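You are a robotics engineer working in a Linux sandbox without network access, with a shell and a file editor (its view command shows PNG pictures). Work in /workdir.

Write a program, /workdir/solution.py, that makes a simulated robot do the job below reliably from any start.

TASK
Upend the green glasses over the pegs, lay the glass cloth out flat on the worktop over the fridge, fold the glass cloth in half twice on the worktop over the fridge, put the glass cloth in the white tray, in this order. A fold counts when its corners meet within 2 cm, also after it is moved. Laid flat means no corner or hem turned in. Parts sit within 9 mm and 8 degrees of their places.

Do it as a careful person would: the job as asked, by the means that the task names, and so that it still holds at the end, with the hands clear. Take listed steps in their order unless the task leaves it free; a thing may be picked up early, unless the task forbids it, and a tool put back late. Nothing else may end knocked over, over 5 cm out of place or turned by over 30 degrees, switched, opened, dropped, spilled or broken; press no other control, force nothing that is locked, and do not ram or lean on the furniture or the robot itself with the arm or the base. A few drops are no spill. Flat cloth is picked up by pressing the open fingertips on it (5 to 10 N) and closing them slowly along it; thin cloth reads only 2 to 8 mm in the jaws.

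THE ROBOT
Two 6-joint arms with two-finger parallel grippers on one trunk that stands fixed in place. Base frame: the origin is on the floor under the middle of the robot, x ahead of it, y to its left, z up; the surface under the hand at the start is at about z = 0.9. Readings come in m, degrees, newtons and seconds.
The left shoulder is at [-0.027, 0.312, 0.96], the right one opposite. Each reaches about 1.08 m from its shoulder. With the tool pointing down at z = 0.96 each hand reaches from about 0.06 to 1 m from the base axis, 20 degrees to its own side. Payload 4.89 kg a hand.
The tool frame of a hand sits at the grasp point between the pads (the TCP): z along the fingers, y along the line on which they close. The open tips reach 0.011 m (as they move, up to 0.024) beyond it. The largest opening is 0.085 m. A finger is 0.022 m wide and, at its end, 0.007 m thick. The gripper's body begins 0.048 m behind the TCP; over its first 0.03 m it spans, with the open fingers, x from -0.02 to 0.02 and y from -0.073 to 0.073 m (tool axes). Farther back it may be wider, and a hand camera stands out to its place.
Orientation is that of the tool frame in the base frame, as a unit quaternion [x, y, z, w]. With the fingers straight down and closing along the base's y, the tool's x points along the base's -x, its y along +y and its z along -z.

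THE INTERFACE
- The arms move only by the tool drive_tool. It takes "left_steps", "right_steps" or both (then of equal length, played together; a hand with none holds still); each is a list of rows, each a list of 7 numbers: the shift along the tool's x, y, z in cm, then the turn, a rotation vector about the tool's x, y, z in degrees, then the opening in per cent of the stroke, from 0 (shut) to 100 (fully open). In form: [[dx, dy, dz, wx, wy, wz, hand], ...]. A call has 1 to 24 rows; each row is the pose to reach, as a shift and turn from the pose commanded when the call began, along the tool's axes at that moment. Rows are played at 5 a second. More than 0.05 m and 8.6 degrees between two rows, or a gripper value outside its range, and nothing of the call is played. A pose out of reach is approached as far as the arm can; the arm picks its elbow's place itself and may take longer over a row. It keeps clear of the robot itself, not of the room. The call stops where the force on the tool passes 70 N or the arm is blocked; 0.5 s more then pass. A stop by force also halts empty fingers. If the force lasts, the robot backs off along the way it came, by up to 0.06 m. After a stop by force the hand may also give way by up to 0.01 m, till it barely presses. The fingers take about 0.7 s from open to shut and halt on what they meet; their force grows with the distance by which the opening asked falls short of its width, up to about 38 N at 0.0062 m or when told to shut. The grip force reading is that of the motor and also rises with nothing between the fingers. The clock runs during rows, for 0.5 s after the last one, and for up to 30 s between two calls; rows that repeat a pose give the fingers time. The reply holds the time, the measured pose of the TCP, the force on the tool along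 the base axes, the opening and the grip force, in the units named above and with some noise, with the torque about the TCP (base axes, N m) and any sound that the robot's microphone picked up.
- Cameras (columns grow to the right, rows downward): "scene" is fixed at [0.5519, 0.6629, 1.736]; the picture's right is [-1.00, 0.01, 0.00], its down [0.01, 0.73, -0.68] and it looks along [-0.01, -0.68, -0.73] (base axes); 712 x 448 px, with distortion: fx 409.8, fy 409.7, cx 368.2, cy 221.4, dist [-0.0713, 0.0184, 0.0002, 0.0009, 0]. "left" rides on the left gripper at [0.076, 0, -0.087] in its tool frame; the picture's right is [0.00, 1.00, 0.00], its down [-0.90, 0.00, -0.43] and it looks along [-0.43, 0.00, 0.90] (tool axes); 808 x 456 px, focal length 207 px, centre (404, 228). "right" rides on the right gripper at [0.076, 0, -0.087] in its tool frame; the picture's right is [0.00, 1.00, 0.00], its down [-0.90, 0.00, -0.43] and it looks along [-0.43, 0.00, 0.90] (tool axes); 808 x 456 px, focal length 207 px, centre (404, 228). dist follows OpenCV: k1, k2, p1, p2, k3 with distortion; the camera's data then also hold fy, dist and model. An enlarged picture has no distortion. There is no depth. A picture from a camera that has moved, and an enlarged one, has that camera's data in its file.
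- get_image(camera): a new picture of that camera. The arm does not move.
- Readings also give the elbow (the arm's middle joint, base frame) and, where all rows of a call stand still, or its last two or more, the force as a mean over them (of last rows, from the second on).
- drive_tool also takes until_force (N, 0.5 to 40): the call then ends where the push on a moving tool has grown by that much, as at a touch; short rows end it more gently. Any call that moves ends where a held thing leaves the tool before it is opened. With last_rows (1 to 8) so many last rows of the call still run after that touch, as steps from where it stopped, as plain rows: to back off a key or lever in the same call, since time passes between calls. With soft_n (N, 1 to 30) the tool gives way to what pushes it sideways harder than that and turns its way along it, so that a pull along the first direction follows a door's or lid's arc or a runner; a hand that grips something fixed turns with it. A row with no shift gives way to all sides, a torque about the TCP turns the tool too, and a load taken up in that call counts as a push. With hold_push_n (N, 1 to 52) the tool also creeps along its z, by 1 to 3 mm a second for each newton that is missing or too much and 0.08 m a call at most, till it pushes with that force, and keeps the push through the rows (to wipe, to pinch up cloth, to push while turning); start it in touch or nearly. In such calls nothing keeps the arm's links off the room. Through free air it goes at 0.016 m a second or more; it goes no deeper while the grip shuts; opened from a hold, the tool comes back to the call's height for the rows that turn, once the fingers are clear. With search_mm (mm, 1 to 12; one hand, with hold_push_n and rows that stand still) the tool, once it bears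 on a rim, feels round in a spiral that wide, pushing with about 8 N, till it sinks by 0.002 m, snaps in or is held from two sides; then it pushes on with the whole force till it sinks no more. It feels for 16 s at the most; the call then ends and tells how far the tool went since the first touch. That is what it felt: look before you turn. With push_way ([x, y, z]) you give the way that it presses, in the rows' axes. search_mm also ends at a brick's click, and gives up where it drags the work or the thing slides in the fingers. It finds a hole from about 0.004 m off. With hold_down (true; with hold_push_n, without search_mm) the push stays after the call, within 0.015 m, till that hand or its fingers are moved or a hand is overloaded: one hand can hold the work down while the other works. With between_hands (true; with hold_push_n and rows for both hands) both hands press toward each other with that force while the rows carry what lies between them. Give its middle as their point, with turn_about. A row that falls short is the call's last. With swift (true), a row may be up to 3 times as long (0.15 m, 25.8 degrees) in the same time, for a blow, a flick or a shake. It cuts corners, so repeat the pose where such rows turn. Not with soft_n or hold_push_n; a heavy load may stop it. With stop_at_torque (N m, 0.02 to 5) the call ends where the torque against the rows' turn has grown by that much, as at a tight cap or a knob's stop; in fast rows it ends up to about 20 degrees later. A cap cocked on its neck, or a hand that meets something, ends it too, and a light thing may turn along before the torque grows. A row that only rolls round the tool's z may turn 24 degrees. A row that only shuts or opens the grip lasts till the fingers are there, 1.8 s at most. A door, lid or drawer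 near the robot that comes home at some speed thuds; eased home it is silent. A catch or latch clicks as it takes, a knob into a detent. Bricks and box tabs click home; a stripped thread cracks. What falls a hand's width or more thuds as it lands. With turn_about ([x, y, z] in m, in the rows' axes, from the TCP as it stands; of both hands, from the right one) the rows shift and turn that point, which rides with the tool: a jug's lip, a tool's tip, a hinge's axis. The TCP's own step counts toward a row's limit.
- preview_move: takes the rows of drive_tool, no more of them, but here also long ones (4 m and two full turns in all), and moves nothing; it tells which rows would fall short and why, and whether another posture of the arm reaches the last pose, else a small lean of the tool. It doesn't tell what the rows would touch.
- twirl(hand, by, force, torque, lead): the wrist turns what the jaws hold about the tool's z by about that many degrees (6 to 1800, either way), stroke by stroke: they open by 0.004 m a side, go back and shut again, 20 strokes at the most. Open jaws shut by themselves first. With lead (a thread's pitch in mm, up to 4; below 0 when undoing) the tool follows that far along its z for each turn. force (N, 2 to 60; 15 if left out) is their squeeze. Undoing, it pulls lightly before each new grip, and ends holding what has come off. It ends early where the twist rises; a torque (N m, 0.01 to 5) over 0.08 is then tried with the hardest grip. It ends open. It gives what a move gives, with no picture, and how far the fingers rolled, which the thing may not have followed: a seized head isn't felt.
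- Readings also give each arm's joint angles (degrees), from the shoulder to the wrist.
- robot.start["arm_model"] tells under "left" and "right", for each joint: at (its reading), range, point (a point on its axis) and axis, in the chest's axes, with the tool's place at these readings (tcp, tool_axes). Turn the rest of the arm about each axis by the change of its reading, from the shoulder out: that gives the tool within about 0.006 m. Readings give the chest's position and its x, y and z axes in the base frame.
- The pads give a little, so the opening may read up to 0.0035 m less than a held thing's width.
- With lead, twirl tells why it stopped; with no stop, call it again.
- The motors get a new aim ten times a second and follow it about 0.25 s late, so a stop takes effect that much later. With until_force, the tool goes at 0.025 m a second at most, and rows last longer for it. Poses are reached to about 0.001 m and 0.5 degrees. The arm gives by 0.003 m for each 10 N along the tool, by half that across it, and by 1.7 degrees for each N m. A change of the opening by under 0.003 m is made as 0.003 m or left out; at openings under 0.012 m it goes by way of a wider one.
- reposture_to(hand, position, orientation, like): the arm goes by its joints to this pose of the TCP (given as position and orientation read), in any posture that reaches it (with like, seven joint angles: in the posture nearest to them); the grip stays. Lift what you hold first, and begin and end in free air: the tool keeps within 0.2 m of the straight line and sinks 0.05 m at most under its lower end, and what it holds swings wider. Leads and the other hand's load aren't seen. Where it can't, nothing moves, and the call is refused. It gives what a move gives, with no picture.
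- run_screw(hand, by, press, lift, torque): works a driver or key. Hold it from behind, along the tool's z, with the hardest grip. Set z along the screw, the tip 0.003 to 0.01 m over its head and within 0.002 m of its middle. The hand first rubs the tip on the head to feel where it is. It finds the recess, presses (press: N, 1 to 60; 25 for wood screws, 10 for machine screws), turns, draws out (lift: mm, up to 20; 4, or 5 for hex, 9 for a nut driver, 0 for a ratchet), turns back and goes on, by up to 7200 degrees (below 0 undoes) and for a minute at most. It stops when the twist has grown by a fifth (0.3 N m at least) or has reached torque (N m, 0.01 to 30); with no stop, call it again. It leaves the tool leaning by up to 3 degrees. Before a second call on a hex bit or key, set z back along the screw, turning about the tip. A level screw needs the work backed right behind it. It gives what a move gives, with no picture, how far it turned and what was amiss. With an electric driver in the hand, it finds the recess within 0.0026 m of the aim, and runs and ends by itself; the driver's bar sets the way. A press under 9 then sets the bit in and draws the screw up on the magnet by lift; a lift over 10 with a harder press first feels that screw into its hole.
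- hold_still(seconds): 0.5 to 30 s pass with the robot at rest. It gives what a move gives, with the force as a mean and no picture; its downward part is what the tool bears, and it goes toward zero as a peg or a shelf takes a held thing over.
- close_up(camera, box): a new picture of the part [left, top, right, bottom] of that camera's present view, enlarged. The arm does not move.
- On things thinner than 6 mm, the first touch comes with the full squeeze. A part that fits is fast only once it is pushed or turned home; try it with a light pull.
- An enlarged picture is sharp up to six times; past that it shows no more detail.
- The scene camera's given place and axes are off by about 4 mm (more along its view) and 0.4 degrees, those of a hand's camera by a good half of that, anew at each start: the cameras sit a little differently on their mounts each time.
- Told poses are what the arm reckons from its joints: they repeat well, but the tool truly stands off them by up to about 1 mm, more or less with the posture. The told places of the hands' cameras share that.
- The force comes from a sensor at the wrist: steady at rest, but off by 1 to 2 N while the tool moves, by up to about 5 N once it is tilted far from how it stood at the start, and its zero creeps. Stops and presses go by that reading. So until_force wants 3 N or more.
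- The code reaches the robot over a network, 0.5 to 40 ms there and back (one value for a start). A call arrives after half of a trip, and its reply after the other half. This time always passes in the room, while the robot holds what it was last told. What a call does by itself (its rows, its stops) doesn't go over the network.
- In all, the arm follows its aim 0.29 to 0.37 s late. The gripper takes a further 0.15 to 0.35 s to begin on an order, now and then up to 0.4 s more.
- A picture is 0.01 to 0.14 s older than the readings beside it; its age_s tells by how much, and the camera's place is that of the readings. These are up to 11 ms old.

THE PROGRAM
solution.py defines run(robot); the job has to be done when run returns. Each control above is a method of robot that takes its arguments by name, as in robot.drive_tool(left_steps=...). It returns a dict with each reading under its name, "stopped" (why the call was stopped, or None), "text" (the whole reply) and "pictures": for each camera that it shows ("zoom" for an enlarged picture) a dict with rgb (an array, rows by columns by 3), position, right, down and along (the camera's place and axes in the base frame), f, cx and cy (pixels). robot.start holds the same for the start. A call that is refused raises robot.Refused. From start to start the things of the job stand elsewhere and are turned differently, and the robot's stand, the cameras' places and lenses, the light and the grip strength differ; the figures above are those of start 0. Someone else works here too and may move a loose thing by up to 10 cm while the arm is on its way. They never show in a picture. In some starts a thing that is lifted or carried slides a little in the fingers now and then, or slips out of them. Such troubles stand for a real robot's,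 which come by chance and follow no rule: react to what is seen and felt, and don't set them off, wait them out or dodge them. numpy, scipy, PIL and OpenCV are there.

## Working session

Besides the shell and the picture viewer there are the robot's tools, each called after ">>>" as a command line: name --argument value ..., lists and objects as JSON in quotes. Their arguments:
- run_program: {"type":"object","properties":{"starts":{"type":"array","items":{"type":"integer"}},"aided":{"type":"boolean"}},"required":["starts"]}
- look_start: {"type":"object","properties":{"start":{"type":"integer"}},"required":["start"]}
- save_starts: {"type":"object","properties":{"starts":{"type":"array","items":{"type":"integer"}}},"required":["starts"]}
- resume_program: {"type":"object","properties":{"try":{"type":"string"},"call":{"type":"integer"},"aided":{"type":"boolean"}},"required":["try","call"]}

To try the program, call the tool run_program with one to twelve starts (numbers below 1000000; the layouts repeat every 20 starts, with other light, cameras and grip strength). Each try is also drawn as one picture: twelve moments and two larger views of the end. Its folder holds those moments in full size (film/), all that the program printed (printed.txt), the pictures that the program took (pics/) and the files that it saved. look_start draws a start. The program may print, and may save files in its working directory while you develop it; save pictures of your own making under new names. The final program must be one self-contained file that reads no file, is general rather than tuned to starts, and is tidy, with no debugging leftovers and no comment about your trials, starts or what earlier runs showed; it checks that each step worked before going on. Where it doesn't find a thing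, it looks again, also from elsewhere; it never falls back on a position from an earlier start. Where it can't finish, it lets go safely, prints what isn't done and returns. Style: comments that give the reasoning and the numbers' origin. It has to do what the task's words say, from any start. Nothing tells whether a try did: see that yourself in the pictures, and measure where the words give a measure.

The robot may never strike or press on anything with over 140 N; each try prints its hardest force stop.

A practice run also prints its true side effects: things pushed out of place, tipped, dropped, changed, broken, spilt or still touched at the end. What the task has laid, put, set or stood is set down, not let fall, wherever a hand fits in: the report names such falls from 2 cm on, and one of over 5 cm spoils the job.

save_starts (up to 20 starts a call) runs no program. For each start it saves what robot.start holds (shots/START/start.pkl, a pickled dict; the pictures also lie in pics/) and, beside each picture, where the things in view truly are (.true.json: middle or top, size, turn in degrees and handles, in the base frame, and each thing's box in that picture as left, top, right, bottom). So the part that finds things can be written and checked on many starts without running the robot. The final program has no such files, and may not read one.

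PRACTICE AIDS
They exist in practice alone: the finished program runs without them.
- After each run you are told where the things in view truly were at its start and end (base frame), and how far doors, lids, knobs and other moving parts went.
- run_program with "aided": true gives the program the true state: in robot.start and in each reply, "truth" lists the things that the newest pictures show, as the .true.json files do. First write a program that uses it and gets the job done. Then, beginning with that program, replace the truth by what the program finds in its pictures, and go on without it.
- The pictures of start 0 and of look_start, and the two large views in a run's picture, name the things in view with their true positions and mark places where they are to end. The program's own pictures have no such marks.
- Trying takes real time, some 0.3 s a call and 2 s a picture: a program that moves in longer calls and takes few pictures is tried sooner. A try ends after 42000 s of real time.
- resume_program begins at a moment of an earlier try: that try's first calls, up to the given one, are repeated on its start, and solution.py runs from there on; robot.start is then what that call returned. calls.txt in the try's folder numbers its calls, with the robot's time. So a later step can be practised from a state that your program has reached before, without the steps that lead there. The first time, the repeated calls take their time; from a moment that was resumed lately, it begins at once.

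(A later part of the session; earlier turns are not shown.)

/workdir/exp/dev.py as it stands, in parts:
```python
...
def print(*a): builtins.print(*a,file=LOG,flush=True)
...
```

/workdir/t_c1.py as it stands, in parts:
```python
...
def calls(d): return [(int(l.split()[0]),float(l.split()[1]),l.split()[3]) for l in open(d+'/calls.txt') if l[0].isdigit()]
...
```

>>> run_program --starts '[136,137,138,139,140,141,142,143,144,145,146,147]'

```text
start 136: the program ran to its end; ended at 610 s after 310 calls; force stops 0; side effects: none; picture: runs/062_start136/film.png
truly, at the start (base frame, m): peg board middle [0.807, -0.374, 0.947], turned -86.0 degrees; green juice glass middle [0.65, -0.182, 0.97], turned -96.0 degrees; green juice glass middle [0.665, -0.255, 0.97], turned -93.0 degrees; green juice glass middle [0.69, -0.347, 0.97], turned -69.0 degrees; green juice glass middle [0.679, -0.446, 0.97], turned -98.0 degrees; green juice glass middle [0.675, -0.534, 0.97], turned -64.0 degrees; glass cloth middle [0.473, -0.271, 0.916], its own corners [[0.364, -0.347, 0.901], [0.594, -0.36, 0.903], [0.588, -0.198, 0.901], [0.357, -0.215, 0.901]], 28% lying open; worktop over the fridge top [0.57, 0.06, 0.9], turned -90.0 degrees; cloth tray top [0.448, -0.495, 0.904], turned 0.0 degrees; white tray middle [0.448, -0.495, 0.915], turned 0.0 degrees
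truly, at the end (base frame, m): peg board middle [0.807, -0.374, 0.947], turned -86.0 degrees; green juice glass middle [0.803, -0.373, 0.986], turned -84.0 degrees; green juice glass middle [0.796, -0.236, 0.986], turned -147.0 degrees; green juice glass middle [0.808, -0.442, 0.986], turned 160.0 degrees; green juice glass middle [0.812, -0.511, 0.986], turned 159.0 degrees; green juice glass middle [0.8, -0.305, 0.986], turned 94.0 degrees; glass cloth middle [0.445, -0.499, 0.909], its own corners [[0.331, -0.554, 0.906], [0.333, -0.549, 0.908], [0.329, -0.555, 0.909], [0.334, -0.552, 0.905]], 25% lying open; worktop over the fridge top [0.57, 0.06, 0.9], turned -90.0 degrees; cloth tray top [0.448, -0.495, 0.904], turned 0.0 degrees; white tray middle [0.448, -0.495, 0.915], turned 0.0 degrees; small wine glass middle [0.62, 0.495, 0.976], turned -90.0 degrees
truly, parts that move: kitchen scale tare button slides from 0 (shut) to 2 (open) mm: -0 at the start, -0 to -0 on the way, -0 at the end; fridge wall switch turns from 0 (shut) to 14 (open) degrees: -0 at the start, -0 to -0 on the way, -0 at the end; kettle switch turns from 0 (shut) to 14 (open) degrees: 0 at the start, 0 to 0 on the way, 0 at the end
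Done: the glasses are on the pegs and the folded cloth is in the tray.

start 137: the program ran to its end; ended at 609 s after 313 calls; force stops 0; side effects: none; picture: runs/062_start137/film.png
truly, at the start (base frame, m): peg board middle [0.845, -0.304, 0.947], turned -81.0 degrees; green juice glass middle [0.649, -0.127, 0.97], turned -116.0 degrees; green juice glass middle [0.636, -0.262, 0.97], turned -78.0 degrees; green juice glass middle [0.729, -0.311, 0.97], turned -82.0 degrees; green juice glass middle [0.661, -0.444, 0.97], turned -97.0 degrees; green juice glass middle [0.716, -0.528, 0.97], turned -78.0 degrees; glass cloth middle [0.473, -0.271, 0.916], its own corners [[0.364, -0.347, 0.901], [0.594, -0.36, 0.903], [0.588, -0.198, 0.901], [0.357, -0.215, 0.901]], 28% lying open; worktop over the fridge top [0.57, 0.06, 0.9], turned -90.0 degrees; cloth tray top [0.464, -0.495, 0.904], turned -1.0 degrees; white tray middle [0.464, -0.495, 0.915], turned -1.0 degrees
truly, at the end (base frame, m): peg board middle [0.845, -0.304, 0.947], turned -81.0 degrees; green juice glass middle [0.823, -0.168, 0.986], turned -123.0 degrees; green juice glass middle [0.868, -0.445, 0.986], turned -153.0 degrees; green juice glass middle [0.834, -0.234, 0.986], turned -168.0 degrees; green juice glass middle [0.856, -0.374, 0.986], turned 167.0 degrees; green juice glass middle [0.844, -0.306, 0.986], turned 137.0 degrees; glass cloth middle [0.47, -0.496, 0.909], its own corners [[0.354, -0.55, 0.908], [0.358, -0.542, 0.909], [0.354, -0.553, 0.91], [0.361, -0.553, 0.905]], 26% lying open; worktop over the fridge top [0.57, 0.06, 0.9], turned -90.0 degrees; cloth tray top [0.464, -0.495, 0.904], turned -1.0 degrees; white tray middle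 [0.464, -0.495, 0.915], turned -1.0 degrees
truly, parts that move: kitchen scale tare button slides from 0 (shut) to 2 (open) mm: -0 at the start, -0 to -0 on the way, -0 at the end; fridge wall switch turns from 0 (shut) to 14 (open) degrees: -0 at the start, -0 to -0 on the way, -0 at the end; kettle switch turns from 0 (shut) to 14 (open) degrees: 0 at the start, 0 to 0 on the way, 0 at the end
Done: the glasses are on the pegs and the folded cloth is in the tray.

start 138: the program ran to its end; ended at 627 s after 324 calls; force stops 0; side effects: none; picture: runs/062_start138/film.png
truly, at the start (base frame, m): peg board middle [0.769, -0.328, 0.947], turned -91.0 degrees; green juice glass middle [0.58, -0.124, 0.97], turned -59.0 degrees; green juice glass middle [0.683, -0.271, 0.97], turned -103.0 degrees; green juice glass middle [0.687, -0.349, 0.97], turned -93.0 degrees; green juice glass middle [0.677, -0.435, 0.97], turned -100.0 degrees; green juice glass middle [0.681, -0.549, 0.97], turned -73.0 degrees; glass cloth middle [0.473, -0.271, 0.916], its own corners [[0.364, -0.347, 0.901], [0.594, -0.36, 0.903], [0.588, -0.198, 0.901], [0.357, -0.215, 0.901]], 28% lying open; worktop over the fridge top [0.57, 0.06, 0.9], turned -90.0 degrees; cloth tray top [0.482, -0.489, 0.904], turned 2.0 degrees; white tray middle [0.482, -0.489, 0.915], turned 2.0 degrees
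truly, at the end (base frame, m): peg board middle [0.769, -0.328, 0.947], turned -91.0 degrees; green juice glass middle [0.771, -0.399, 0.986], turned -42.0 degrees; green juice glass middle [0.772, -0.261, 0.986], turned -167.0 degrees; green juice glass middle [0.772, -0.33, 0.986], turned -158.0 degrees; green juice glass middle [0.775, -0.189, 0.986], turned -110.0 degrees; green juice glass middle [0.769, -0.468, 0.986], turned 124.0 degrees; glass cloth middle [0.483, -0.493, 0.909], its own corners [[0.367, -0.546, 0.907], [0.37, -0.55, 0.907], [0.367, -0.551, 0.91], [0.378, -0.544, 0.905]], 26% lying open; worktop over the fridge top [0.57, 0.06, 0.9], turned -90.0 degrees; cloth tray top [0.482, -0.489, 0.904], turned 2.0 degrees; white tray middle [0.482, -0.489, 0.915], turned 2.0 degrees; small wine glass middle [0.62, 0.495, 0.976], turned -90.0 degrees
truly, parts that move: kitchen scale tare button slides from 0 (shut) to 2 (open) mm: -0 at the start, -0 to -0 on the way, -0 at the end; fridge wall switch turns from 0 (shut) to 14 (open) degrees: -0 at the start, -0 to -0 on the way, -0 at the end; kettle switch turns from 0 (shut) to 14 (open) degrees: 0 at the start, 0 to 0 on the way, 0 at the end
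Done: the glasses are on the pegs and the folded cloth is in the tray.

start 139: the program ran to its end; ended at 773 s after 431 calls; force stops 0; side effects: none; picture: runs/062_start139/film.png
truly, at the start (base frame, m): peg board middle [0.812, -0.369, 0.947], turned -81.0 degrees; green juice glass middle [0.631, -0.154, 0.97], turned -68.0 degrees; green juice glass middle [0.691, -0.261, 0.97], turned -73.0 degrees; green juice glass middle [0.653, -0.35, 0.97], turned -76.0 degrees; green juice glass middle [0.646, -0.445, 0.97], turned -86.0 degrees; green juice glass middle [0.664, -0.527, 0.97], turned -93.0 degrees; glass cloth middle [0.473, -0.271, 0.916], its own corners [[0.364, -0.347, 0.901], [0.594, -0.361, 0.903], [0.588, -0.199, 0.901], [0.357, -0.215, 0.901]], 28% lying open; worktop over the fridge top [0.57, 0.06, 0.9], turned -90.0 degrees; cloth tray top [0.461, -0.49, 0.904], turned -3.0 degrees; white tray middle [0.461, -0.49, 0.915], turned -3.0 degrees
truly, at the end (base frame, m): peg board middle [0.812, -0.369, 0.947], turned -81.0 degrees; green juice glass middle [0.517, 0.096, 0.924], turned -109.0 degrees; green juice glass middle [0.794, -0.233, 0.986], turned -107.0 degrees; green juice glass middle [0.824, -0.441, 0.986], turned -163.0 degrees; green juice glass middle [0.813, -0.371, 0.986], turned -153.0 degrees; green juice glass middle [0.664, -0.527, 0.97], turned -93.0 degrees; glass cloth middle [0.474, -0.271, 0.916], its own corners [[0.364, -0.347, 0.901], [0.595, -0.365, 0.903], [0.589, -0.197, 0.901], [0.357, -0.215, 0.901]], 29% lying open; worktop over the fridge top [0.57, 0.06, 0.9], turned -90.0 degrees; cloth tray top [0.461, -0.49, 0.904], turned -3.0 degrees; white tray middle [0.461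, -0.49, 0.915], turned -3.0 degrees
truly, parts that move: kitchen scale tare button slides from 0 (shut) to 2 (open) mm: -0 at the start, -0 to -0 on the way, -0 at the end; fridge wall switch turns from 0 (shut) to 14 (open) degrees: -0 at the start, -0 to -0 on the way, -0 at the end
Going on with the glasses, though the right hand holds no glass.
Going on with the glasses, though the fallen glass has rolled away.
Going on with the glasses, though the fallen glass has rolled away.
Going on with the glasses, though the fallen glass has rolled away.
Going on with the glasses, though the fallen glass has rolled away.
Going on with the glasses, though the fallen glass has rolled away.
Going on with the glasses, though the fallen glass has rolled away.
Going on with the glasses, though the fallen glass has rolled away.
Going on with the glasses, though the fallen glass has rolled away.
Going on with the glasses, though the fallen glass has rolled away.
Going on with the glasses, though the fallen glass has rolled away.
Going on with the glasses, though the fallen glass has rolled away.
Going on with the glasses, though the fallen glass has rolled away.
Going on with the glasses, though the fallen glass has rolled away.
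Going on with the glasses, though the fallen glass has rolled away.
Going on with the glasses, though the fallen glass has rolled away.
Stopped, as 3 of 5 glasses are on the pegs. Not done: upending the glasses; laying the cloth flat and folding it; the second fold; putting the cloth in the tray.

start 140: the program ran to its end; ended at 614 s after 314 calls; force stops 0; side effects: none; picture: runs/062_start140/film.png
truly, at the start (base frame, m): peg board middle [0.861, -0.253, 0.947], turned -72.0 degrees; green juice glass middle [0.638, -0.128, 0.97], turned -93.0 degrees; green juice glass middle [0.672, -0.285, 0.97], turned -112.0 degrees; green juice glass middle [0.689, -0.369, 0.97], turned -83.0 degrees; green juice glass middle [0.68, -0.441, 0.97], turned -90.0 degrees; green juice glass middle [0.675, -0.522, 0.97], turned -99.0 degrees; glass cloth middle [0.473, -0.271, 0.916], its own corners [[0.364, -0.347, 0.901], [0.594, -0.36, 0.903], [0.588, -0.198, 0.901], [0.357, -0.215, 0.901]], 28% lying open; worktop over the fridge top [0.57, 0.06, 0.9], turned -90.0 degrees; cloth tray top [0.455, -0.482, 0.904], turned -1.0 degrees; white tray middle [0.455, -0.482, 0.915], turned -1.0 degrees
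truly, at the end (base frame, m): peg board middle [0.861, -0.253, 0.947], turned -72.0 degrees; green juice glass middle [0.904, -0.392, 0.986], turned -87.0 degrees; green juice glass middle [0.841, -0.192, 0.986], turned -129.0 degrees; green juice glass middle [0.884, -0.325, 0.986], turned -87.0 degrees; green juice glass middle [0.861, -0.259, 0.986], turned 157.0 degrees; green juice glass middle [0.82, -0.125, 0.986], turned 145.0 degrees; glass cloth middle [0.446, -0.485, 0.909], its own corners [[0.33, -0.541, 0.906], [0.336, -0.539, 0.908], [0.336, -0.54, 0.911], [0.335, -0.542, 0.905]], 26% lying open; worktop over the fridge top [0.57, 0.06, 0.9], turned -90.0 degrees; cloth tray top [0.455, -0.482, 0.904], turned -1.0 degrees; white tray middle [0.455, -0.482, 0.915], turned -1.0 degrees
truly, parts that move: kitchen scale tare button slides from 0 (shut) to 2 (open) mm: -0 at the start, -0 to -0 on the way, -0 at the end; fridge wall switch turns from 0 (shut) to 14 (open) degrees: -0 at the start, -0 to -0 on the way, -0 at the end; kettle switch turns from 0 (shut) to 14 (open) degrees: 0 at the start, 0 to 0 on the way, 0 at the end
Done: the glasses are on the pegs and the folded cloth is in the tray.

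start 141: the program ran to its end; ended at 665 s after 343 calls; force stops 0; side effects: none; picture: runs/062_start141/film.png
truly, at the start (base frame, m): peg board middle [0.844, -0.355, 0.947], turned -86.0 degrees; green juice glass middle [0.727, -0.176, 0.97], turned -108.0 degrees; green juice glass middle [0.656, -0.282, 0.97], turned -66.0 degrees; green juice glass middle [0.716, -0.363, 0.97], turned -56.0 degrees; green juice glass middle [0.658, -0.448, 0.97], turned -85.0 degrees; green juice glass middle [0.699, -0.54, 0.97], turned -74.0 degrees; glass cloth middle [0.473, -0.271, 0.916], its own corners [[0.364, -0.347, 0.901], [0.594, -0.361, 0.903], [0.588, -0.199, 0.901], [0.357, -0.215, 0.901]], 28% lying open; worktop over the fridge top [0.57, 0.06, 0.9], turned -90.0 degrees; cloth tray top [0.477, -0.482, 0.904], turned 2.0 degrees; white tray middle [0.477, -0.482, 0.915], turned 2.0 degrees
truly, at the end (base frame, m): peg board middle [0.844, -0.355, 0.947], turned -86.0 degrees; green juice glass middle [0.858, -0.495, 0.986], turned -125.0 degrees; green juice glass middle [0.842, -0.286, 0.986], turned -179.0 degrees; green juice glass middle [0.851, -0.425, 0.986], turned 159.0 degrees; green juice glass middle [0.845, -0.358, 0.986], turned 145.0 degrees; green juice glass middle [0.837, -0.219, 0.986], turned 98.0 degrees; glass cloth middle [0.48, -0.487, 0.909], its own corners [[0.367, -0.558, 0.906], [0.379, -0.552, 0.908], [0.38, -0.555, 0.91], [0.375, -0.558, 0.905]], 26% lying open; worktop over the fridge top [0.57, 0.06, 0.9], turned -90.0 degrees; cloth tray top [0.477, -0.482, 0.904], turned 2.0 degrees; white tray middle [0.477, -0.482, 0.915], turned 2.0 degrees
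truly, parts that move: fridge wall switch turns from 0 (shut) to 14 (open) degrees: -0 at the start, -0 to -0 on the way, -0 at the end; kitchen scale tare button slides from 0 (shut) to 2 (open) mm: -0 at the start, -0 to -0 on the way, -0 at the end; kettle switch turns from 0 (shut) to 14 (open) degrees: 0 at the start, 0 to 0 on the way, 0 at the end
Going on with the glasses, though the right hand holds no glass.
Done: the glasses are on the pegs and the folded cloth is in the tray.

start 142: the program ran to its end; ended at 623 s after 324 calls; force stops 0; side effects: none; picture: runs/062_start142/film.png
truly, at the start (base frame, m): peg board middle [0.879, -0.278, 0.947], turned -88.0 degrees; green juice glass middle [0.625, -0.199, 0.97], turned -111.0 degrees; green juice glass middle [0.644, -0.282, 0.97], turned -70.0 degrees; green juice glass middle [0.738, -0.367, 0.97], turned -104.0 degrees; green juice glass middle [0.681, -0.446, 0.97], turned -92.0 degrees; green juice glass middle [0.687, -0.52, 0.97], turned -72.0 degrees; glass cloth middle [0.473, -0.271, 0.916], its own corners [[0.364, -0.347, 0.901], [0.594, -0.361, 0.903], [0.588, -0.199, 0.901], [0.357, -0.215, 0.901]], 28% lying open; worktop over the fridge top [0.57, 0.06, 0.9], turned -90.0 degrees; cloth tray top [0.485, -0.486, 0.904], turned 4.0 degrees; white tray middle [0.485, -0.486, 0.915], turned 4.0 degrees
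truly, at the end (base frame, m): peg board middle [0.879, -0.278, 0.947], turned -88.0 degrees; green juice glass middle [0.878, -0.281, 0.986], turned -139.0 degrees; green juice glass middle [0.877, -0.349, 0.986], turned 130.0 degrees; green juice glass middle [0.881, -0.421, 0.986], turned -87.0 degrees; green juice glass middle [0.873, -0.142, 0.986], turned -148.0 degrees; green juice glass middle [0.873, -0.212, 0.986], turned -98.0 degrees; glass cloth middle [0.48, -0.49, 0.91], its own corners [[0.368, -0.55, 0.907], [0.374, -0.549, 0.908], [0.369, -0.551, 0.912], [0.373, -0.548, 0.905]], 26% lying open; worktop over the fridge top [0.57, 0.06, 0.9], turned -90.0 degrees; cloth tray top [0.485, -0.486, 0.904], turned 4.0 degrees; white tray middle [0.485, -0.486, 0.915], turned 4.0 degrees; small wine glass middle [0.62, 0.495, 0.976], turned -90.0 degrees
truly, parts that move: kitchen scale tare button slides from 0 (shut) to 2 (open) mm: -0 at the start, -0 to -0 on the way, -0 at the end; fridge wall switch turns from 0 (shut) to 14 (open) degrees: -0 at the start, -0 to -0 on the way, -0 at the end; kettle switch turns from 0 (shut) to 14 (open) degrees: 0 at the start, 0 to 0 on the way, 0 at the end
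Done: the glasses are on the pegs and the folded cloth is in the tray.

start 143: the program ran to its end; ended at 649 s after 334 calls; force stops 0; side effects: none; picture: runs/062_start143/film.png
truly, at the start (base frame, m): peg board middle [0.872, -0.247, 0.947], turned -78.0 degrees; green juice glass middle [0.712, -0.091, 0.97], turned -89.0 degrees; green juice glass middle [0.641, -0.271, 0.97], turned -94.0 degrees; green juice glass middle [0.694, -0.336, 0.97], turned -87.0 degrees; green juice glass middle [0.719, -0.446, 0.97], turned -81.0 degrees; green juice glass middle [0.707, -0.532, 0.97], turned -79.0 degrees; glass cloth middle [0.473, -0.271, 0.916], its own corners [[0.364, -0.347, 0.901], [0.594, -0.36, 0.903], [0.588, -0.198, 0.901], [0.357, -0.215, 0.901]], 28% lying open; worktop over the fridge top [0.57, 0.06, 0.9], turned -90.0 degrees; cloth tray top [0.494, -0.49, 0.904], turned -1.0 degrees; white tray middle [0.494, -0.49, 0.915], turned -1.0 degrees
truly, at the end (base frame, m): peg board middle [0.872, -0.247, 0.947], turned -78.0 degrees; green juice glass middle [0.882, -0.317, 0.986], turned -162.0 degrees; green juice glass middle [0.897, -0.384, 0.986], turned -116.0 degrees; green juice glass middle [0.855, -0.178, 0.986], turned -162.0 degrees; green juice glass middle [0.867, -0.247, 0.986], turned 132.0 degrees; green juice glass middle [0.842, -0.111, 0.986], turned 125.0 degrees; glass cloth middle [0.496, -0.49, 0.909], its own corners [[0.384, -0.548, 0.907], [0.386, -0.541, 0.908], [0.38, -0.543, 0.909], [0.39, -0.552, 0.905]], 26% lying open; worktop over the fridge top [0.57, 0.06, 0.9], turned -90.0 degrees; cloth tray top [0.494, -0.49, 0.904], turned -1.0 degrees; white tray middle [0.494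, -0.49, 0.915], turned -1.0 degrees; small wine glass middle [0.62, 0.495, 0.976], turned -90.0 degrees
truly, parts that move: kitchen scale tare button slides from 0 (shut) to 2 (open) mm: -0 at the start, -0 to -0 on the way, -0 at the end; fridge wall switch turns from 0 (shut) to 14 (open) degrees: -0 at the start, -0 to -0 on the way, -0 at the end; kettle switch turns from 0 (shut) to 14 (open) degrees: 0 at the start, 0 to 0 on the way, 0 at the end
Going on with the glasses, though the right hand holds no glass.
Done: the glasses are on the pegs and the folded cloth is in the tray.

start 144: the program ran to its end; ended at 702 s after 361 calls; force stops 0; side effects: none; picture: runs/062_start144/film.png
truly, at the start (base frame, m): peg board middle [0.8, -0.303, 0.947], turned -80.0 degrees; green juice glass middle [0.633, -0.139, 0.97], turned -89.0 degrees; green juice glass middle [0.636, -0.252, 0.97], turned -70.0 degrees; green juice glass middle [0.643, -0.331, 0.97], turned -106.0 degrees; green juice glass middle [0.671, -0.433, 0.97], turned -98.0 degrees; green juice glass middle [0.706, -0.538, 0.97], turned -93.0 degrees; glass cloth middle [0.473, -0.271, 0.916], its own corners [[0.364, -0.347, 0.901], [0.594, -0.361, 0.903], [0.588, -0.199, 0.901], [0.357, -0.215, 0.901]], 28% lying open; worktop over the fridge top [0.57, 0.06, 0.9], turned -90.0 degrees; cloth tray top [0.488, -0.484, 0.904], turned 3.0 degrees; white tray middle [0.488, -0.484, 0.915], turned 3.0 degrees
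truly, at the end (base frame, m): peg board middle [0.8, -0.303, 0.947], turned -80.0 degrees; green juice glass middle [0.815, -0.375, 0.986], turned -172.0 degrees; green juice glass middle [0.826, -0.442, 0.986], turned 141.0 degrees; green juice glass middle [0.78, -0.166, 0.986], turned -74.0 degrees; green juice glass middle [0.805, -0.304, 0.986], turned -112.0 degrees; green juice glass middle [0.792, -0.234, 0.986], turned 114.0 degrees; glass cloth middle [0.49, -0.477, 0.909], its own corners [[0.376, -0.418, 0.906], [0.38, -0.414, 0.911], [0.381, -0.413, 0.914], [0.382, -0.418, 0.905]], 26% lying open; worktop over the fridge top [0.57, 0.06, 0.9], turned -90.0 degrees; cloth tray top [0.488, -0.484, 0.904], turned 3.0 degrees; white tray middle [0.488, -0.484, 0.915], turned 3.0 degrees; small wine glass middle [0.62, 0.495, 0.976], turned -90.0 degrees
truly, parts that move: kitchen scale tare button slides from 0 (shut) to 2 (open) mm: -0 at the start, -0 to -0 on the way, -0 at the end; fridge wall switch turns from 0 (shut) to 14 (open) degrees: -0 at the start, -0 to -0 on the way, -0 at the end; kettle switch turns from 0 (shut) to 14 (open) degrees: 0 at the start, 0 to 0 on the way, 0 at the end
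Done: the glasses are on the pegs and the folded cloth is in the tray.

start 145: the program ran to its end; ended at 594 s after 314 calls; force stops 0; side effects: none; picture: runs/062_start145/film.png
truly, at the start (base frame, m): peg board middle [0.778, -0.285, 0.947], turned -85.0 degrees; green juice glass middle [0.666, -0.118, 0.97], turned -74.0 degrees; green juice glass middle [0.677, -0.292, 0.97], turned -89.0 degrees; green juice glass middle [0.66, -0.364, 0.97], turned -89.0 degrees; green juice glass middle [0.667, -0.443, 0.97], turned -97.0 degrees; green juice glass middle [0.699, -0.557, 0.97], turned -88.0 degrees; glass cloth middle [0.473, -0.271, 0.916], its own corners [[0.364, -0.347, 0.901], [0.594, -0.36, 0.903], [0.588, -0.198, 0.901], [0.357, -0.215, 0.901]], 28% lying open; worktop over the fridge top [0.57, 0.06, 0.9], turned -90.0 degrees; cloth tray top [0.481, -0.485, 0.904], turned 0.0 degrees; white tray middle [0.481, -0.485, 0.915], turned 0.0 degrees
truly, at the end (base frame, m): peg board middle [0.778, -0.285, 0.947], turned -85.0 degrees; green juice glass middle [0.777, -0.29, 0.986], turned -106.0 degrees; green juice glass middle [0.77, -0.149, 0.986], turned -91.0 degrees; green juice glass middle [0.79, -0.428, 0.986], turned 163.0 degrees; green juice glass middle [0.787, -0.359, 0.986], turned 157.0 degrees; green juice glass middle [0.776, -0.219, 0.986], turned 96.0 degrees; glass cloth middle [0.474, -0.48, 0.909], its own corners [[0.363, -0.544, 0.905], [0.368, -0.534, 0.908], [0.365, -0.54, 0.914], [0.368, -0.546, 0.905]], 26% lying open; worktop over the fridge top [0.57, 0.06, 0.9], turned -90.0 degrees; cloth tray top [0.48, -0.485, 0.904], turned 0.0 degrees; white tray middle [0.48, -0.485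, 0.915], turned 0.0 degrees
truly, parts that move: fridge wall switch turns from 0 (shut) to 14 (open) degrees: -0 at the start, -0 to -0 on the way, -0 at the end; kitchen scale tare button slides from 0 (shut) to 2 (open) mm: -0 at the start, -0 to -0 on the way, -0 at the end; kettle switch turns from 0 (shut) to 14 (open) degrees: 0 at the start, 0 to 0 on the way, 0 at the end
Done: the glasses are on the pegs and the folded cloth is in the tray.

start 146: the program ran to its end; ended at 989 s after 509 calls; force stops 0; side effects: none; picture: runs/062_start146/film.png
truly, at the start (base frame, m): peg board middle [0.842, -0.25, 0.947], turned -95.0 degrees; green juice glass middle [0.573, -0.119, 0.97], turned -103.0 degrees; green juice glass middle [0.634, -0.285, 0.97], turned -99.0 degrees; green juice glass middle [0.738, -0.34, 0.97], turned -130.0 degrees; green juice glass middle [0.707, -0.425, 0.97], turned -96.0 degrees; green juice glass middle [0.741, -0.53, 0.97], turned -116.0 degrees; glass cloth middle [0.473, -0.271, 0.916], its own corners [[0.364, -0.347, 0.901], [0.594, -0.361, 0.903], [0.588, -0.199, 0.901], [0.357, -0.215, 0.901]], 28% lying open; worktop over the fridge top [0.57, 0.06, 0.9], turned -90.0 degrees; cloth tray top [0.48, -0.478, 0.904], turned 2.0 degrees; white tray middle [0.48, -0.478, 0.915], turned 2.0 degrees
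truly, at the end (base frame, m): peg board middle [0.842, -0.25, 0.947], turned -95.0 degrees; green juice glass middle [0.85, -0.183, 0.986], turned 3.0 degrees; green juice glass middle [0.844, -0.252, 0.986], turned -12.0 degrees; green juice glass middle [0.83, -0.394, 0.986], turned -19.0 degrees; green juice glass middle [0.857, -0.114, 0.986], turned -113.0 degrees; green juice glass middle [0.835, -0.325, 0.986], turned -54.0 degrees; glass cloth middle [0.483, -0.467, 0.909], its own corners [[0.37, -0.402, 0.907], [0.375, -0.401, 0.908], [0.373, -0.396, 0.909], [0.381, -0.402, 0.905]], 26% lying open; worktop over the fridge top [0.57, 0.06, 0.9], turned -90.0 degrees; cloth tray top [0.48, -0.478, 0.904], turned 2.0 degrees; white tray middle [0.48, -0.478, 0.915], turned 2.0 degrees; small wine glass middle [0.62, 0.495, 0.976], turned -90.0 degrees
truly, parts that move: kitchen scale tare button slides from 0 (shut) to 2 (open) mm: -0 at the start, -0 to -0 on the way, -0 at the end; fridge wall switch turns from 0 (shut) to 14 (open) degrees: -0 at the start, -0 to -0 on the way, -0 at the end; kettle switch turns from 0 (shut) to 14 (open) degrees: 0 at the start, 0 to 0 on the way, 0 at the end
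Going on with the cloth, though stopped in row 3 (right hand): the arm was blocked; the commanded pose is now the measured one.
Going on with the cloth, though stopped in row 2 (right hand): the arm was blocked (forearm on something outside); the commanded pose is now the measured one.
Going on with the cloth, though stopped in row 3 (right hand): the arm was blocked; the commanded pose is now the measured one.
Going on with the cloth, though stopped in row 3 (right hand): the arm was blocked; the commanded pose is now the measured one.
Going on with the cloth, though stopped in row 4 (right hand): the arm was blocked (forearm on something outside); the commanded pose is now the measured one.
Going on with the cloth, though stopped in row 3 (right hand): the arm was blocked (forearm on something outside); the commanded pose is now the measured one.
Going on with the cloth, though stopped in row 2 (right hand): the arm was blocked; the commanded pose is now the measured one.
Going on with the cloth, though stopped in row 3 (right hand): the arm was blocked (forearm on something outside); the commanded pose is now the measured one.
Going on with the cloth, though stopped in row 3 (right hand): the arm was blocked (forearm on something outside); the commanded pose is now the measured one.
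Going on with the cloth, though stopped in row 3 (right hand): the arm was blocked; the commanded pose is now the measured one.
Going on with the cloth, though stopped in row 4 (right hand): the arm was blocked; the commanded pose is now the measured one.
Done: the glasses are on the pegs and the folded cloth is in the tray.

start 147: the program ran to its end; ended at 988 s after 531 calls; force stops 0; side effects: none; picture: runs/062_start147/film.png
truly, at the start (base frame, m): peg board middle [0.789, -0.341, 0.947], turned -89.0 degrees; green juice glass middle [0.657, -0.084, 0.97], turned -127.0 degrees; green juice glass middle [0.692, -0.269, 0.97], turned -107.0 degrees; green juice glass middle [0.696, -0.351, 0.97], turned -88.0 degrees; green juice glass middle [0.704, -0.444, 0.97], turned -85.0 degrees; green juice glass middle [0.676, -0.528, 0.97], turned -77.0 degrees; glass cloth middle [0.473, -0.271, 0.916], its own corners [[0.364, -0.347, 0.901], [0.594, -0.361, 0.903], [0.588, -0.199, 0.901], [0.357, -0.215, 0.901]], 28% lying open; worktop over the fridge top [0.57, 0.06, 0.9], turned -90.0 degrees; cloth tray top [0.496, -0.486, 0.904], turned 0.0 degrees; white tray middle [0.496, -0.486, 0.915], turned 0.0 degrees
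truly, at the end (base frame, m): peg board middle [0.789, -0.341, 0.947], turned -89.0 degrees; green juice glass middle [0.788, -0.204, 0.986], turned -53.0 degrees; green juice glass middle [0.792, -0.411, 0.986], turned -163.0 degrees; green juice glass middle [0.791, -0.341, 0.986], turned -152.0 degrees; green juice glass middle [0.792, -0.479, 0.986], turned 146.0 degrees; green juice glass middle [0.787, -0.268, 0.986], turned 107.0 degrees; glass cloth middle [0.493, -0.475, 0.908], its own corners [[0.388, -0.405, 0.916], [0.4, -0.401, 0.905], [0.386, -0.401, 0.905], [0.385, -0.4, 0.907]], 26% lying open; worktop over the fridge top [0.57, 0.06, 0.9], turned -90.0 degrees; cloth tray top [0.496, -0.486, 0.904], turned 0.0 degrees; white tray middle [0.496, -0.486, 0.915], turned 0.0 degrees
truly, parts that move: kitchen scale tare button slides from 0 (shut) to 2 (open) mm: -0 at the start, -0 to -0 on the way, -0 at the end; fridge wall switch turns from 0 (shut) to 14 (open) degrees: -0 at the start, -0 to -0 on the way, -0 at the end; kettle switch turns from 0 (shut) to 14 (open) degrees: 0 at the start, 0 to 0 on the way, 0 at the end
Going on with the cloth, though stopped in row 3 (right hand): the arm was blocked (forearm on something outside); the commanded pose is now the measured one.
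Going on with the cloth, though stopped in row 2 (right hand): the arm was blocked (forearm on something outside); the commanded pose is now the measured one.
Going on with the cloth, though stopped in row 3 (right hand): the arm was blocked; the commanded pose is now the measured one.
Going on with the cloth, though stopped in row 3 (right hand): the arm was blocked; the commanded pose is now the measured one.
Going on with the cloth, though stopped in row 3 (right hand): the arm was blocked (forearm on something outside); the commanded pose is now the measured one.
Going on with the cloth, though stopped in row 3 (right hand): the arm was blocked (forearm on something outside); the commanded pose is now the measured one.
Going on with the cloth, though stopped in row 3 (right hand): the arm was blocked (forearm on something outside); the commanded pose is now the measured one.
Going on with the cloth, though stopped in row 3 (right hand): the arm was blocked (forearm on something outside); the commanded pose is now the measured one.
Going on with the cloth, though stopped in row 3 (right hand): the arm was blocked (forearm on something outside); the commanded pose is now the measured one.
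Going on with the cloth, though stopped in row 3 (right hand): the arm was blocked (forearm on something outside); the commanded pose is now the measured one.
Done: the glasses are on the pegs and the folded cloth is in the tray.
```

```bash
cd /workdir; ls runs/062_start146 runs/062_start146/film | head -30; head -5 runs/062_start146/calls.txt | cut -c1-250; grep -n 'blocked' runs/062_start146/calls.txt | cut -c1-220 | head; sed -n 255,330p runs/062_start146/calls.txt | cut -c1-150
```

```text
runs/062_start146:
calls.txt
film
film.png
pics
printed.txt
solution.py

runs/062_start146/film:
00_0s.png
01_36s.png
02_73s.png
03_110s.png
04_161s.png
05_232s.png
06_327s.png
07_456s.png
08_629s.png
09_736s.png
10_860s.png
11_989s.png
1 3.3 s drive_tool
2 6.2 s drive_tool
3 6.2 s close_up
4 8.6 s drive_tool
5 8.6 s close_up
255 514.5 s close_up
256 516.6 s drive_tool
257 518.4 s drive_tool
258 522.3 s drive_tool
259 525.4 s drive_tool
260 527.4 s drive_tool
261 529.1 s drive_tool
262 531.3 s drive_tool
263 532.4 s hold_still
264 533.7 s drive_tool
265 534.7 s drive_tool
266 535.7 s hold_still
267 537.6 s drive_tool
268 539.5 s drive_tool
269 540.5 s hold_still
270 542.4 s drive_tool
271 544.6 s drive_tool
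272 545.6 s hold_still
273 547.6 s drive_tool
274 549.6 s drive_tool
275 550.6 s hold_still
276 552.4 s drive_tool
277 556.9 s drive_tool
278 557.0 s close_up
279 557.0 s close_up
280 561.1 s drive_tool
281 563.0 s drive_tool
282 565.1 s drive_tool
283 566.4 s drive_tool
284 567.5 s drive_tool
285 571.6 s drive_tool
286 571.7 s close_up
287 571.7 s close_up
288 575.9 s drive_tool
289 577.8 s drive_tool
290 579.7 s drive_tool
291 581.0 s drive_tool
292 585.2 s drive_tool
293 585.2 s close_up
294 585.2 s close_up
295 589.8 s drive_tool
296 591.7 s drive_tool
297 596.6 s drive_tool
298 601.3 s drive_tool
299 602.5 s drive_tool
300 603.6 s drive_tool
301 607.8 s drive_tool
302 607.8 s close_up
303 607.9 s close_up
304 608.3 s close_up
305 612.3 s drive_tool
306 614.2 s drive_tool
307 616.7 s drive_tool
308 618.0 s drive_tool
309 622.2 s drive_tool
310 622.2 s close_up
311 622.3 s close_up
312 626.8 s drive_tool
313 628.7 s drive_tool
314 631.2 s drive_tool
315 632.5 s drive_tool
316 634.0 s drive_tool
317 634.0 s close_up
318 634.1 s close_up
319 636.2 s drive_tool
320 638.0 s drive_tool
321 641.9 s drive_tool
322 645.0 s drive_tool
323 647.0 s drive_tool
324 648.7 s drive_tool
325 649.8 s drive_tool
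326 650.8 s hold_still
327 652.1 s drive_tool
328 653.9 s drive_tool
329 655.0 s hold_still
330 656.9 s drive_tool
```

View /workdir/runs/062_start146/film.png

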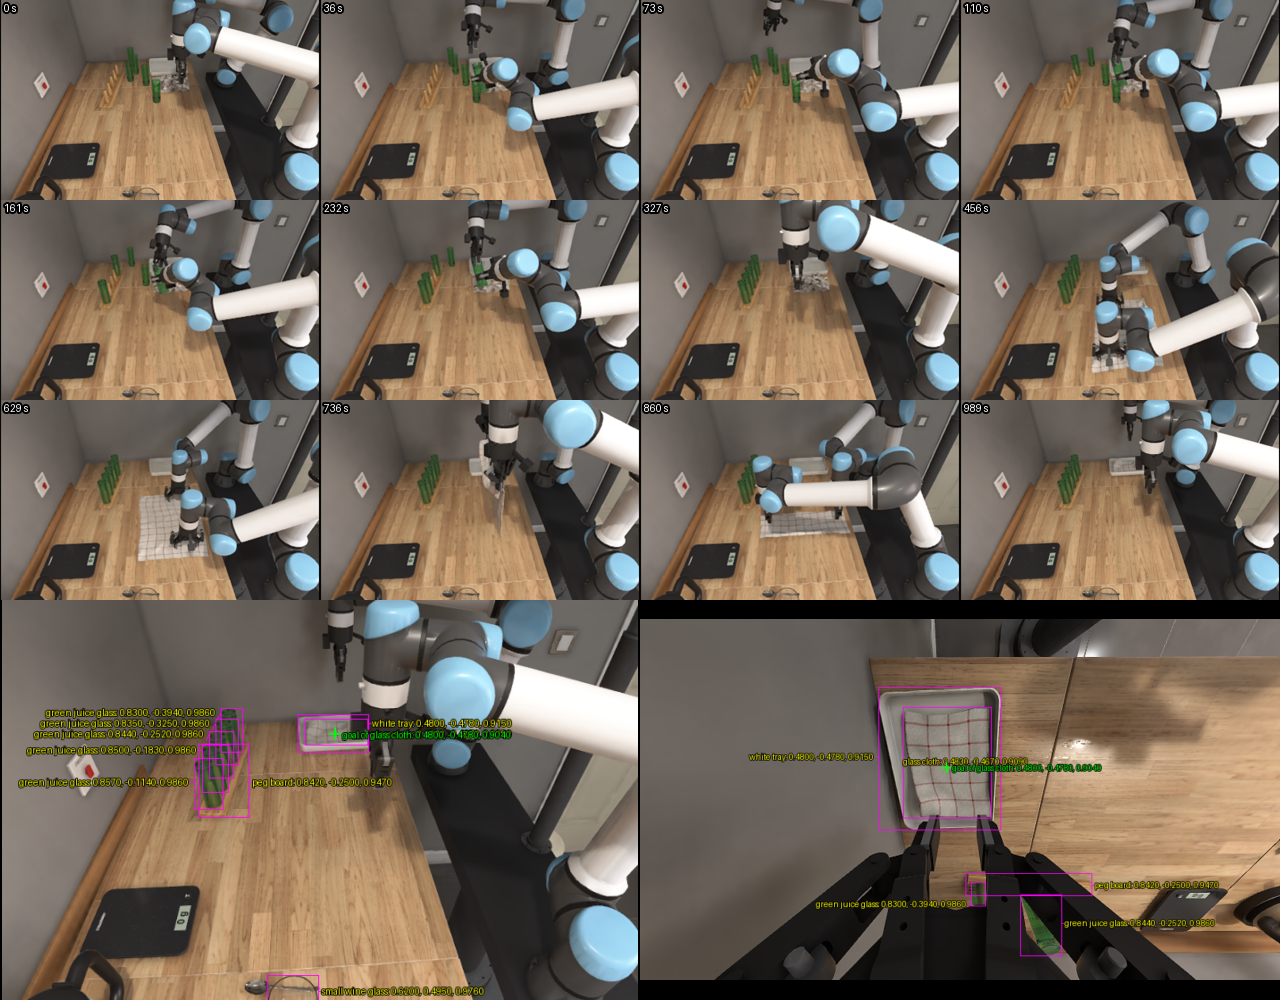

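```bash
cd /workdir; cat t_dry.py | head -60; echo ....; cat t_dry2.py | head -40; echo ....; cat t_dry4.py | head -40; python - <<'E'
import re
for s in (146,147):
    L=[l.split() for l in open(f'/workdir/runs/062_start{s}/calls.txt') if l[0].isdigit()]
    print(s,' '.join(f"{l[0]}@{float(l[1]):.0f}" for l in L if l[3]=='hold_still'))
E
```

```text
# offline: does the planning code run on recorded heaps?
from t_v import *
import builtins,time
st=pickle.load(open('shots/0/start.pkl','rb'))
class Rb:
    start=st; Refused=KeyError
    def preview_move(s,**k): return {'text':'every row is in reach'}
class Stop(Exception): pass
def halt(*a,**k): raise Stop()
ns['mm']=lambda p:np.round(np.array(p)*1000)
for s,i in ((4,1),(5,3),(5,4),(6,4),(6,5),(7,5),(8,4),(11,3)):
    n,a,b=surveys(39,s)[i]; S=sheet(a,b,s); B=Body(Rb())
    for side in SIDES:
        q=B.arms[side].trace([stack([LOOKOUTS[side]])],B.joints(side),0)[1][0]; J=np.array(B.last[side+'_joint angles']); J[B.arms[side].used]=np.degrees(q); B.last={**B.last,side+'_joint angles':J}; B.aim[side]=LOOKOUTS[side]
    W=ClothWork(B,None,[]); B.go=lambda **k:None; W.slide=lambda S:print('slide')
    def pinch(c,y,g): print('  pinch',{k:ns['mm'](v.p) for k,v in c.items()},g); raise Stop()
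    W.pinch=pinch; t=time.time(); print(s,n,len(S.spurs()),len(W.neighbours(S)),len(W.far_ends(S)),end='')
    try:
        if not (W.spread(W.neighbours(S),PLEAT) or W.spread(W.far_ends(S),BUNCH)): W.draw_out(S)
    except Stop: pass
    print('   t',round(time.time()-t,1))
for side in SIDES:
    for yaw in (-150,-60,30,120): print(side,yaw,round(B.room(W.trail(side,yaw),.0,[]),3),end='; ')
....
# offline: run the cloth motions on a fake robot that follows every row
from t_v import *
st=pickle.load(open('shots/0/start.pkl','rb'))
ns['mm']=lambda p:np.round(np.array(list(p))*1000); ns['dev']=lambda *a,**k:None; ns['dev_sheet']=lambda *a:None
class Rb:
    start=st; Refused=KeyError
    def __init__(s): s.B=None
    def preview_move(s,**k): return {'text':'every row is in reach'}
    def drive_tool(s,**k):
        out={'stopped':None}
        for side in SIDES:
            rows=k.get(side+'_steps')
            if not rows: continue
            assert len(rows)<=24; prev=np.zeros(7); A=s.B.aim[side]; q=s.B.joints(side)[None]
            for r in map(np.array,rows):
                d=norm(r[:3]-prev[:3]); t=np.degrees((Rotation.from_rotvec(np.radians(prev[3:6])).inv()*Rotation.from_rotvec(np.radians(r[3:6]))).magnitude())
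                if d>5 or t>8.6: print('   ROW',side,round(d,1),round(t,1))
                prev=r; P=A@Pose(r[:3]/100,Rotation.from_rotvec(np.radians(r[3:6])).as_matrix()); q,ok=s.B.arms[side].solve(stack([P]),q)
            if not ok[0]: print('   unsound',side,P.p.round(2),np.degrees(q).round())
            J=np.array(s.B.last[side+'_joint angles']); J[s.B.arms[side].used]=np.degrees(q[0])
            out.update({side+'_position':P.p,side+'_orientation':Rotation.from_matrix(P.R).as_quat(),side+'_width':max(.002,r[6]/100*STROKE),side+'_joint angles':J,side+'_contact_force':[0,0,9]})
        return out
if __name__=='__main__':
  for s in (32,35):
    n,a,b=surveys(42,s)[1]; S=sheet(a,b,s%20); R=Rb(); B=R.B=Body(R); W=ClothWork(B,None,[]); W.withdraw(); B.look=lambda *a:None; W.sharpened=lambda c,p,r:c
    W.stretch=lambda *a:None
    print(s,W.spread(W.neighbours(S),PLEAT)); W.withdraw()
....
from t_dry3 import *
import tools
ns['say']=print
ns['find_overhang']=lambda p,c,s,l:(c,0.0); ns['find_tray']=lambda p,k=None:k
def mk():
    R,B,W=fresh(); W.curls_up=lambda s:False; W.lies_in_tray=lambda:True; W.reversals=2; B.look_at=lambda *a:None; B.width=lambda s:max(.004,B.last[s+'_width']); W.tray=Box(TRAY,.47,-.485,0); R.hold_still=lambda seconds:{}; return R,B,W
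R,B,W=mk()
flat=fake((.51,.06),0,.435,.305); flat.is_flat=lambda:True
sl=fake((.51,.06),0,.435,.305); sl.is_flat=lambda:True; sl.ends[3].p=sl.ends[3].p+(0,.02)
for S in (fake((.5,.06),4,.43,.25),sl,flat,fake((.45,.02),0,.435,.155),fake((.54,.06),0,.155,.435),fake((.47,.06),0,.155,.218),fake((.37,-.03),0,.155,.13),fake((.45,-.03),0,.155,.218)):
    W.withdraw(); print(W.layers,S.overhangs,W.step(S),round(R.least,3))
# mishaps at several stations
for layers,S in ((1,flat),(2,fake((.54,.06),0,.155,.435)),(4,fake((.45,-.03),0,.155,.218))):
  for k in range(1,7):
    for keep in ('left','right'):
        R,B,W=mk(); W.layers=layers; W.facing=True; n=[0]
        def chk():
            n[0]+=1
            if n[0]==k: raise Trouble('x')
        W.check_hold=chk; W.holds=lambda s:s==keep
        try: W.step(S)
        except Trouble:
            R.least=1; print('mishap',layers,k,keep,end=' '); W.put_down(); W.withdraw(); print(round(R.least,3))
146 263@532 266@536 269@540 272@546 275@551 326@651 329@655 332@660 335@664 338@669 341@674
147 264@512 267@516 270@522 273@527 276@531 334@639 337@642 340@647 343@651 346@655
```

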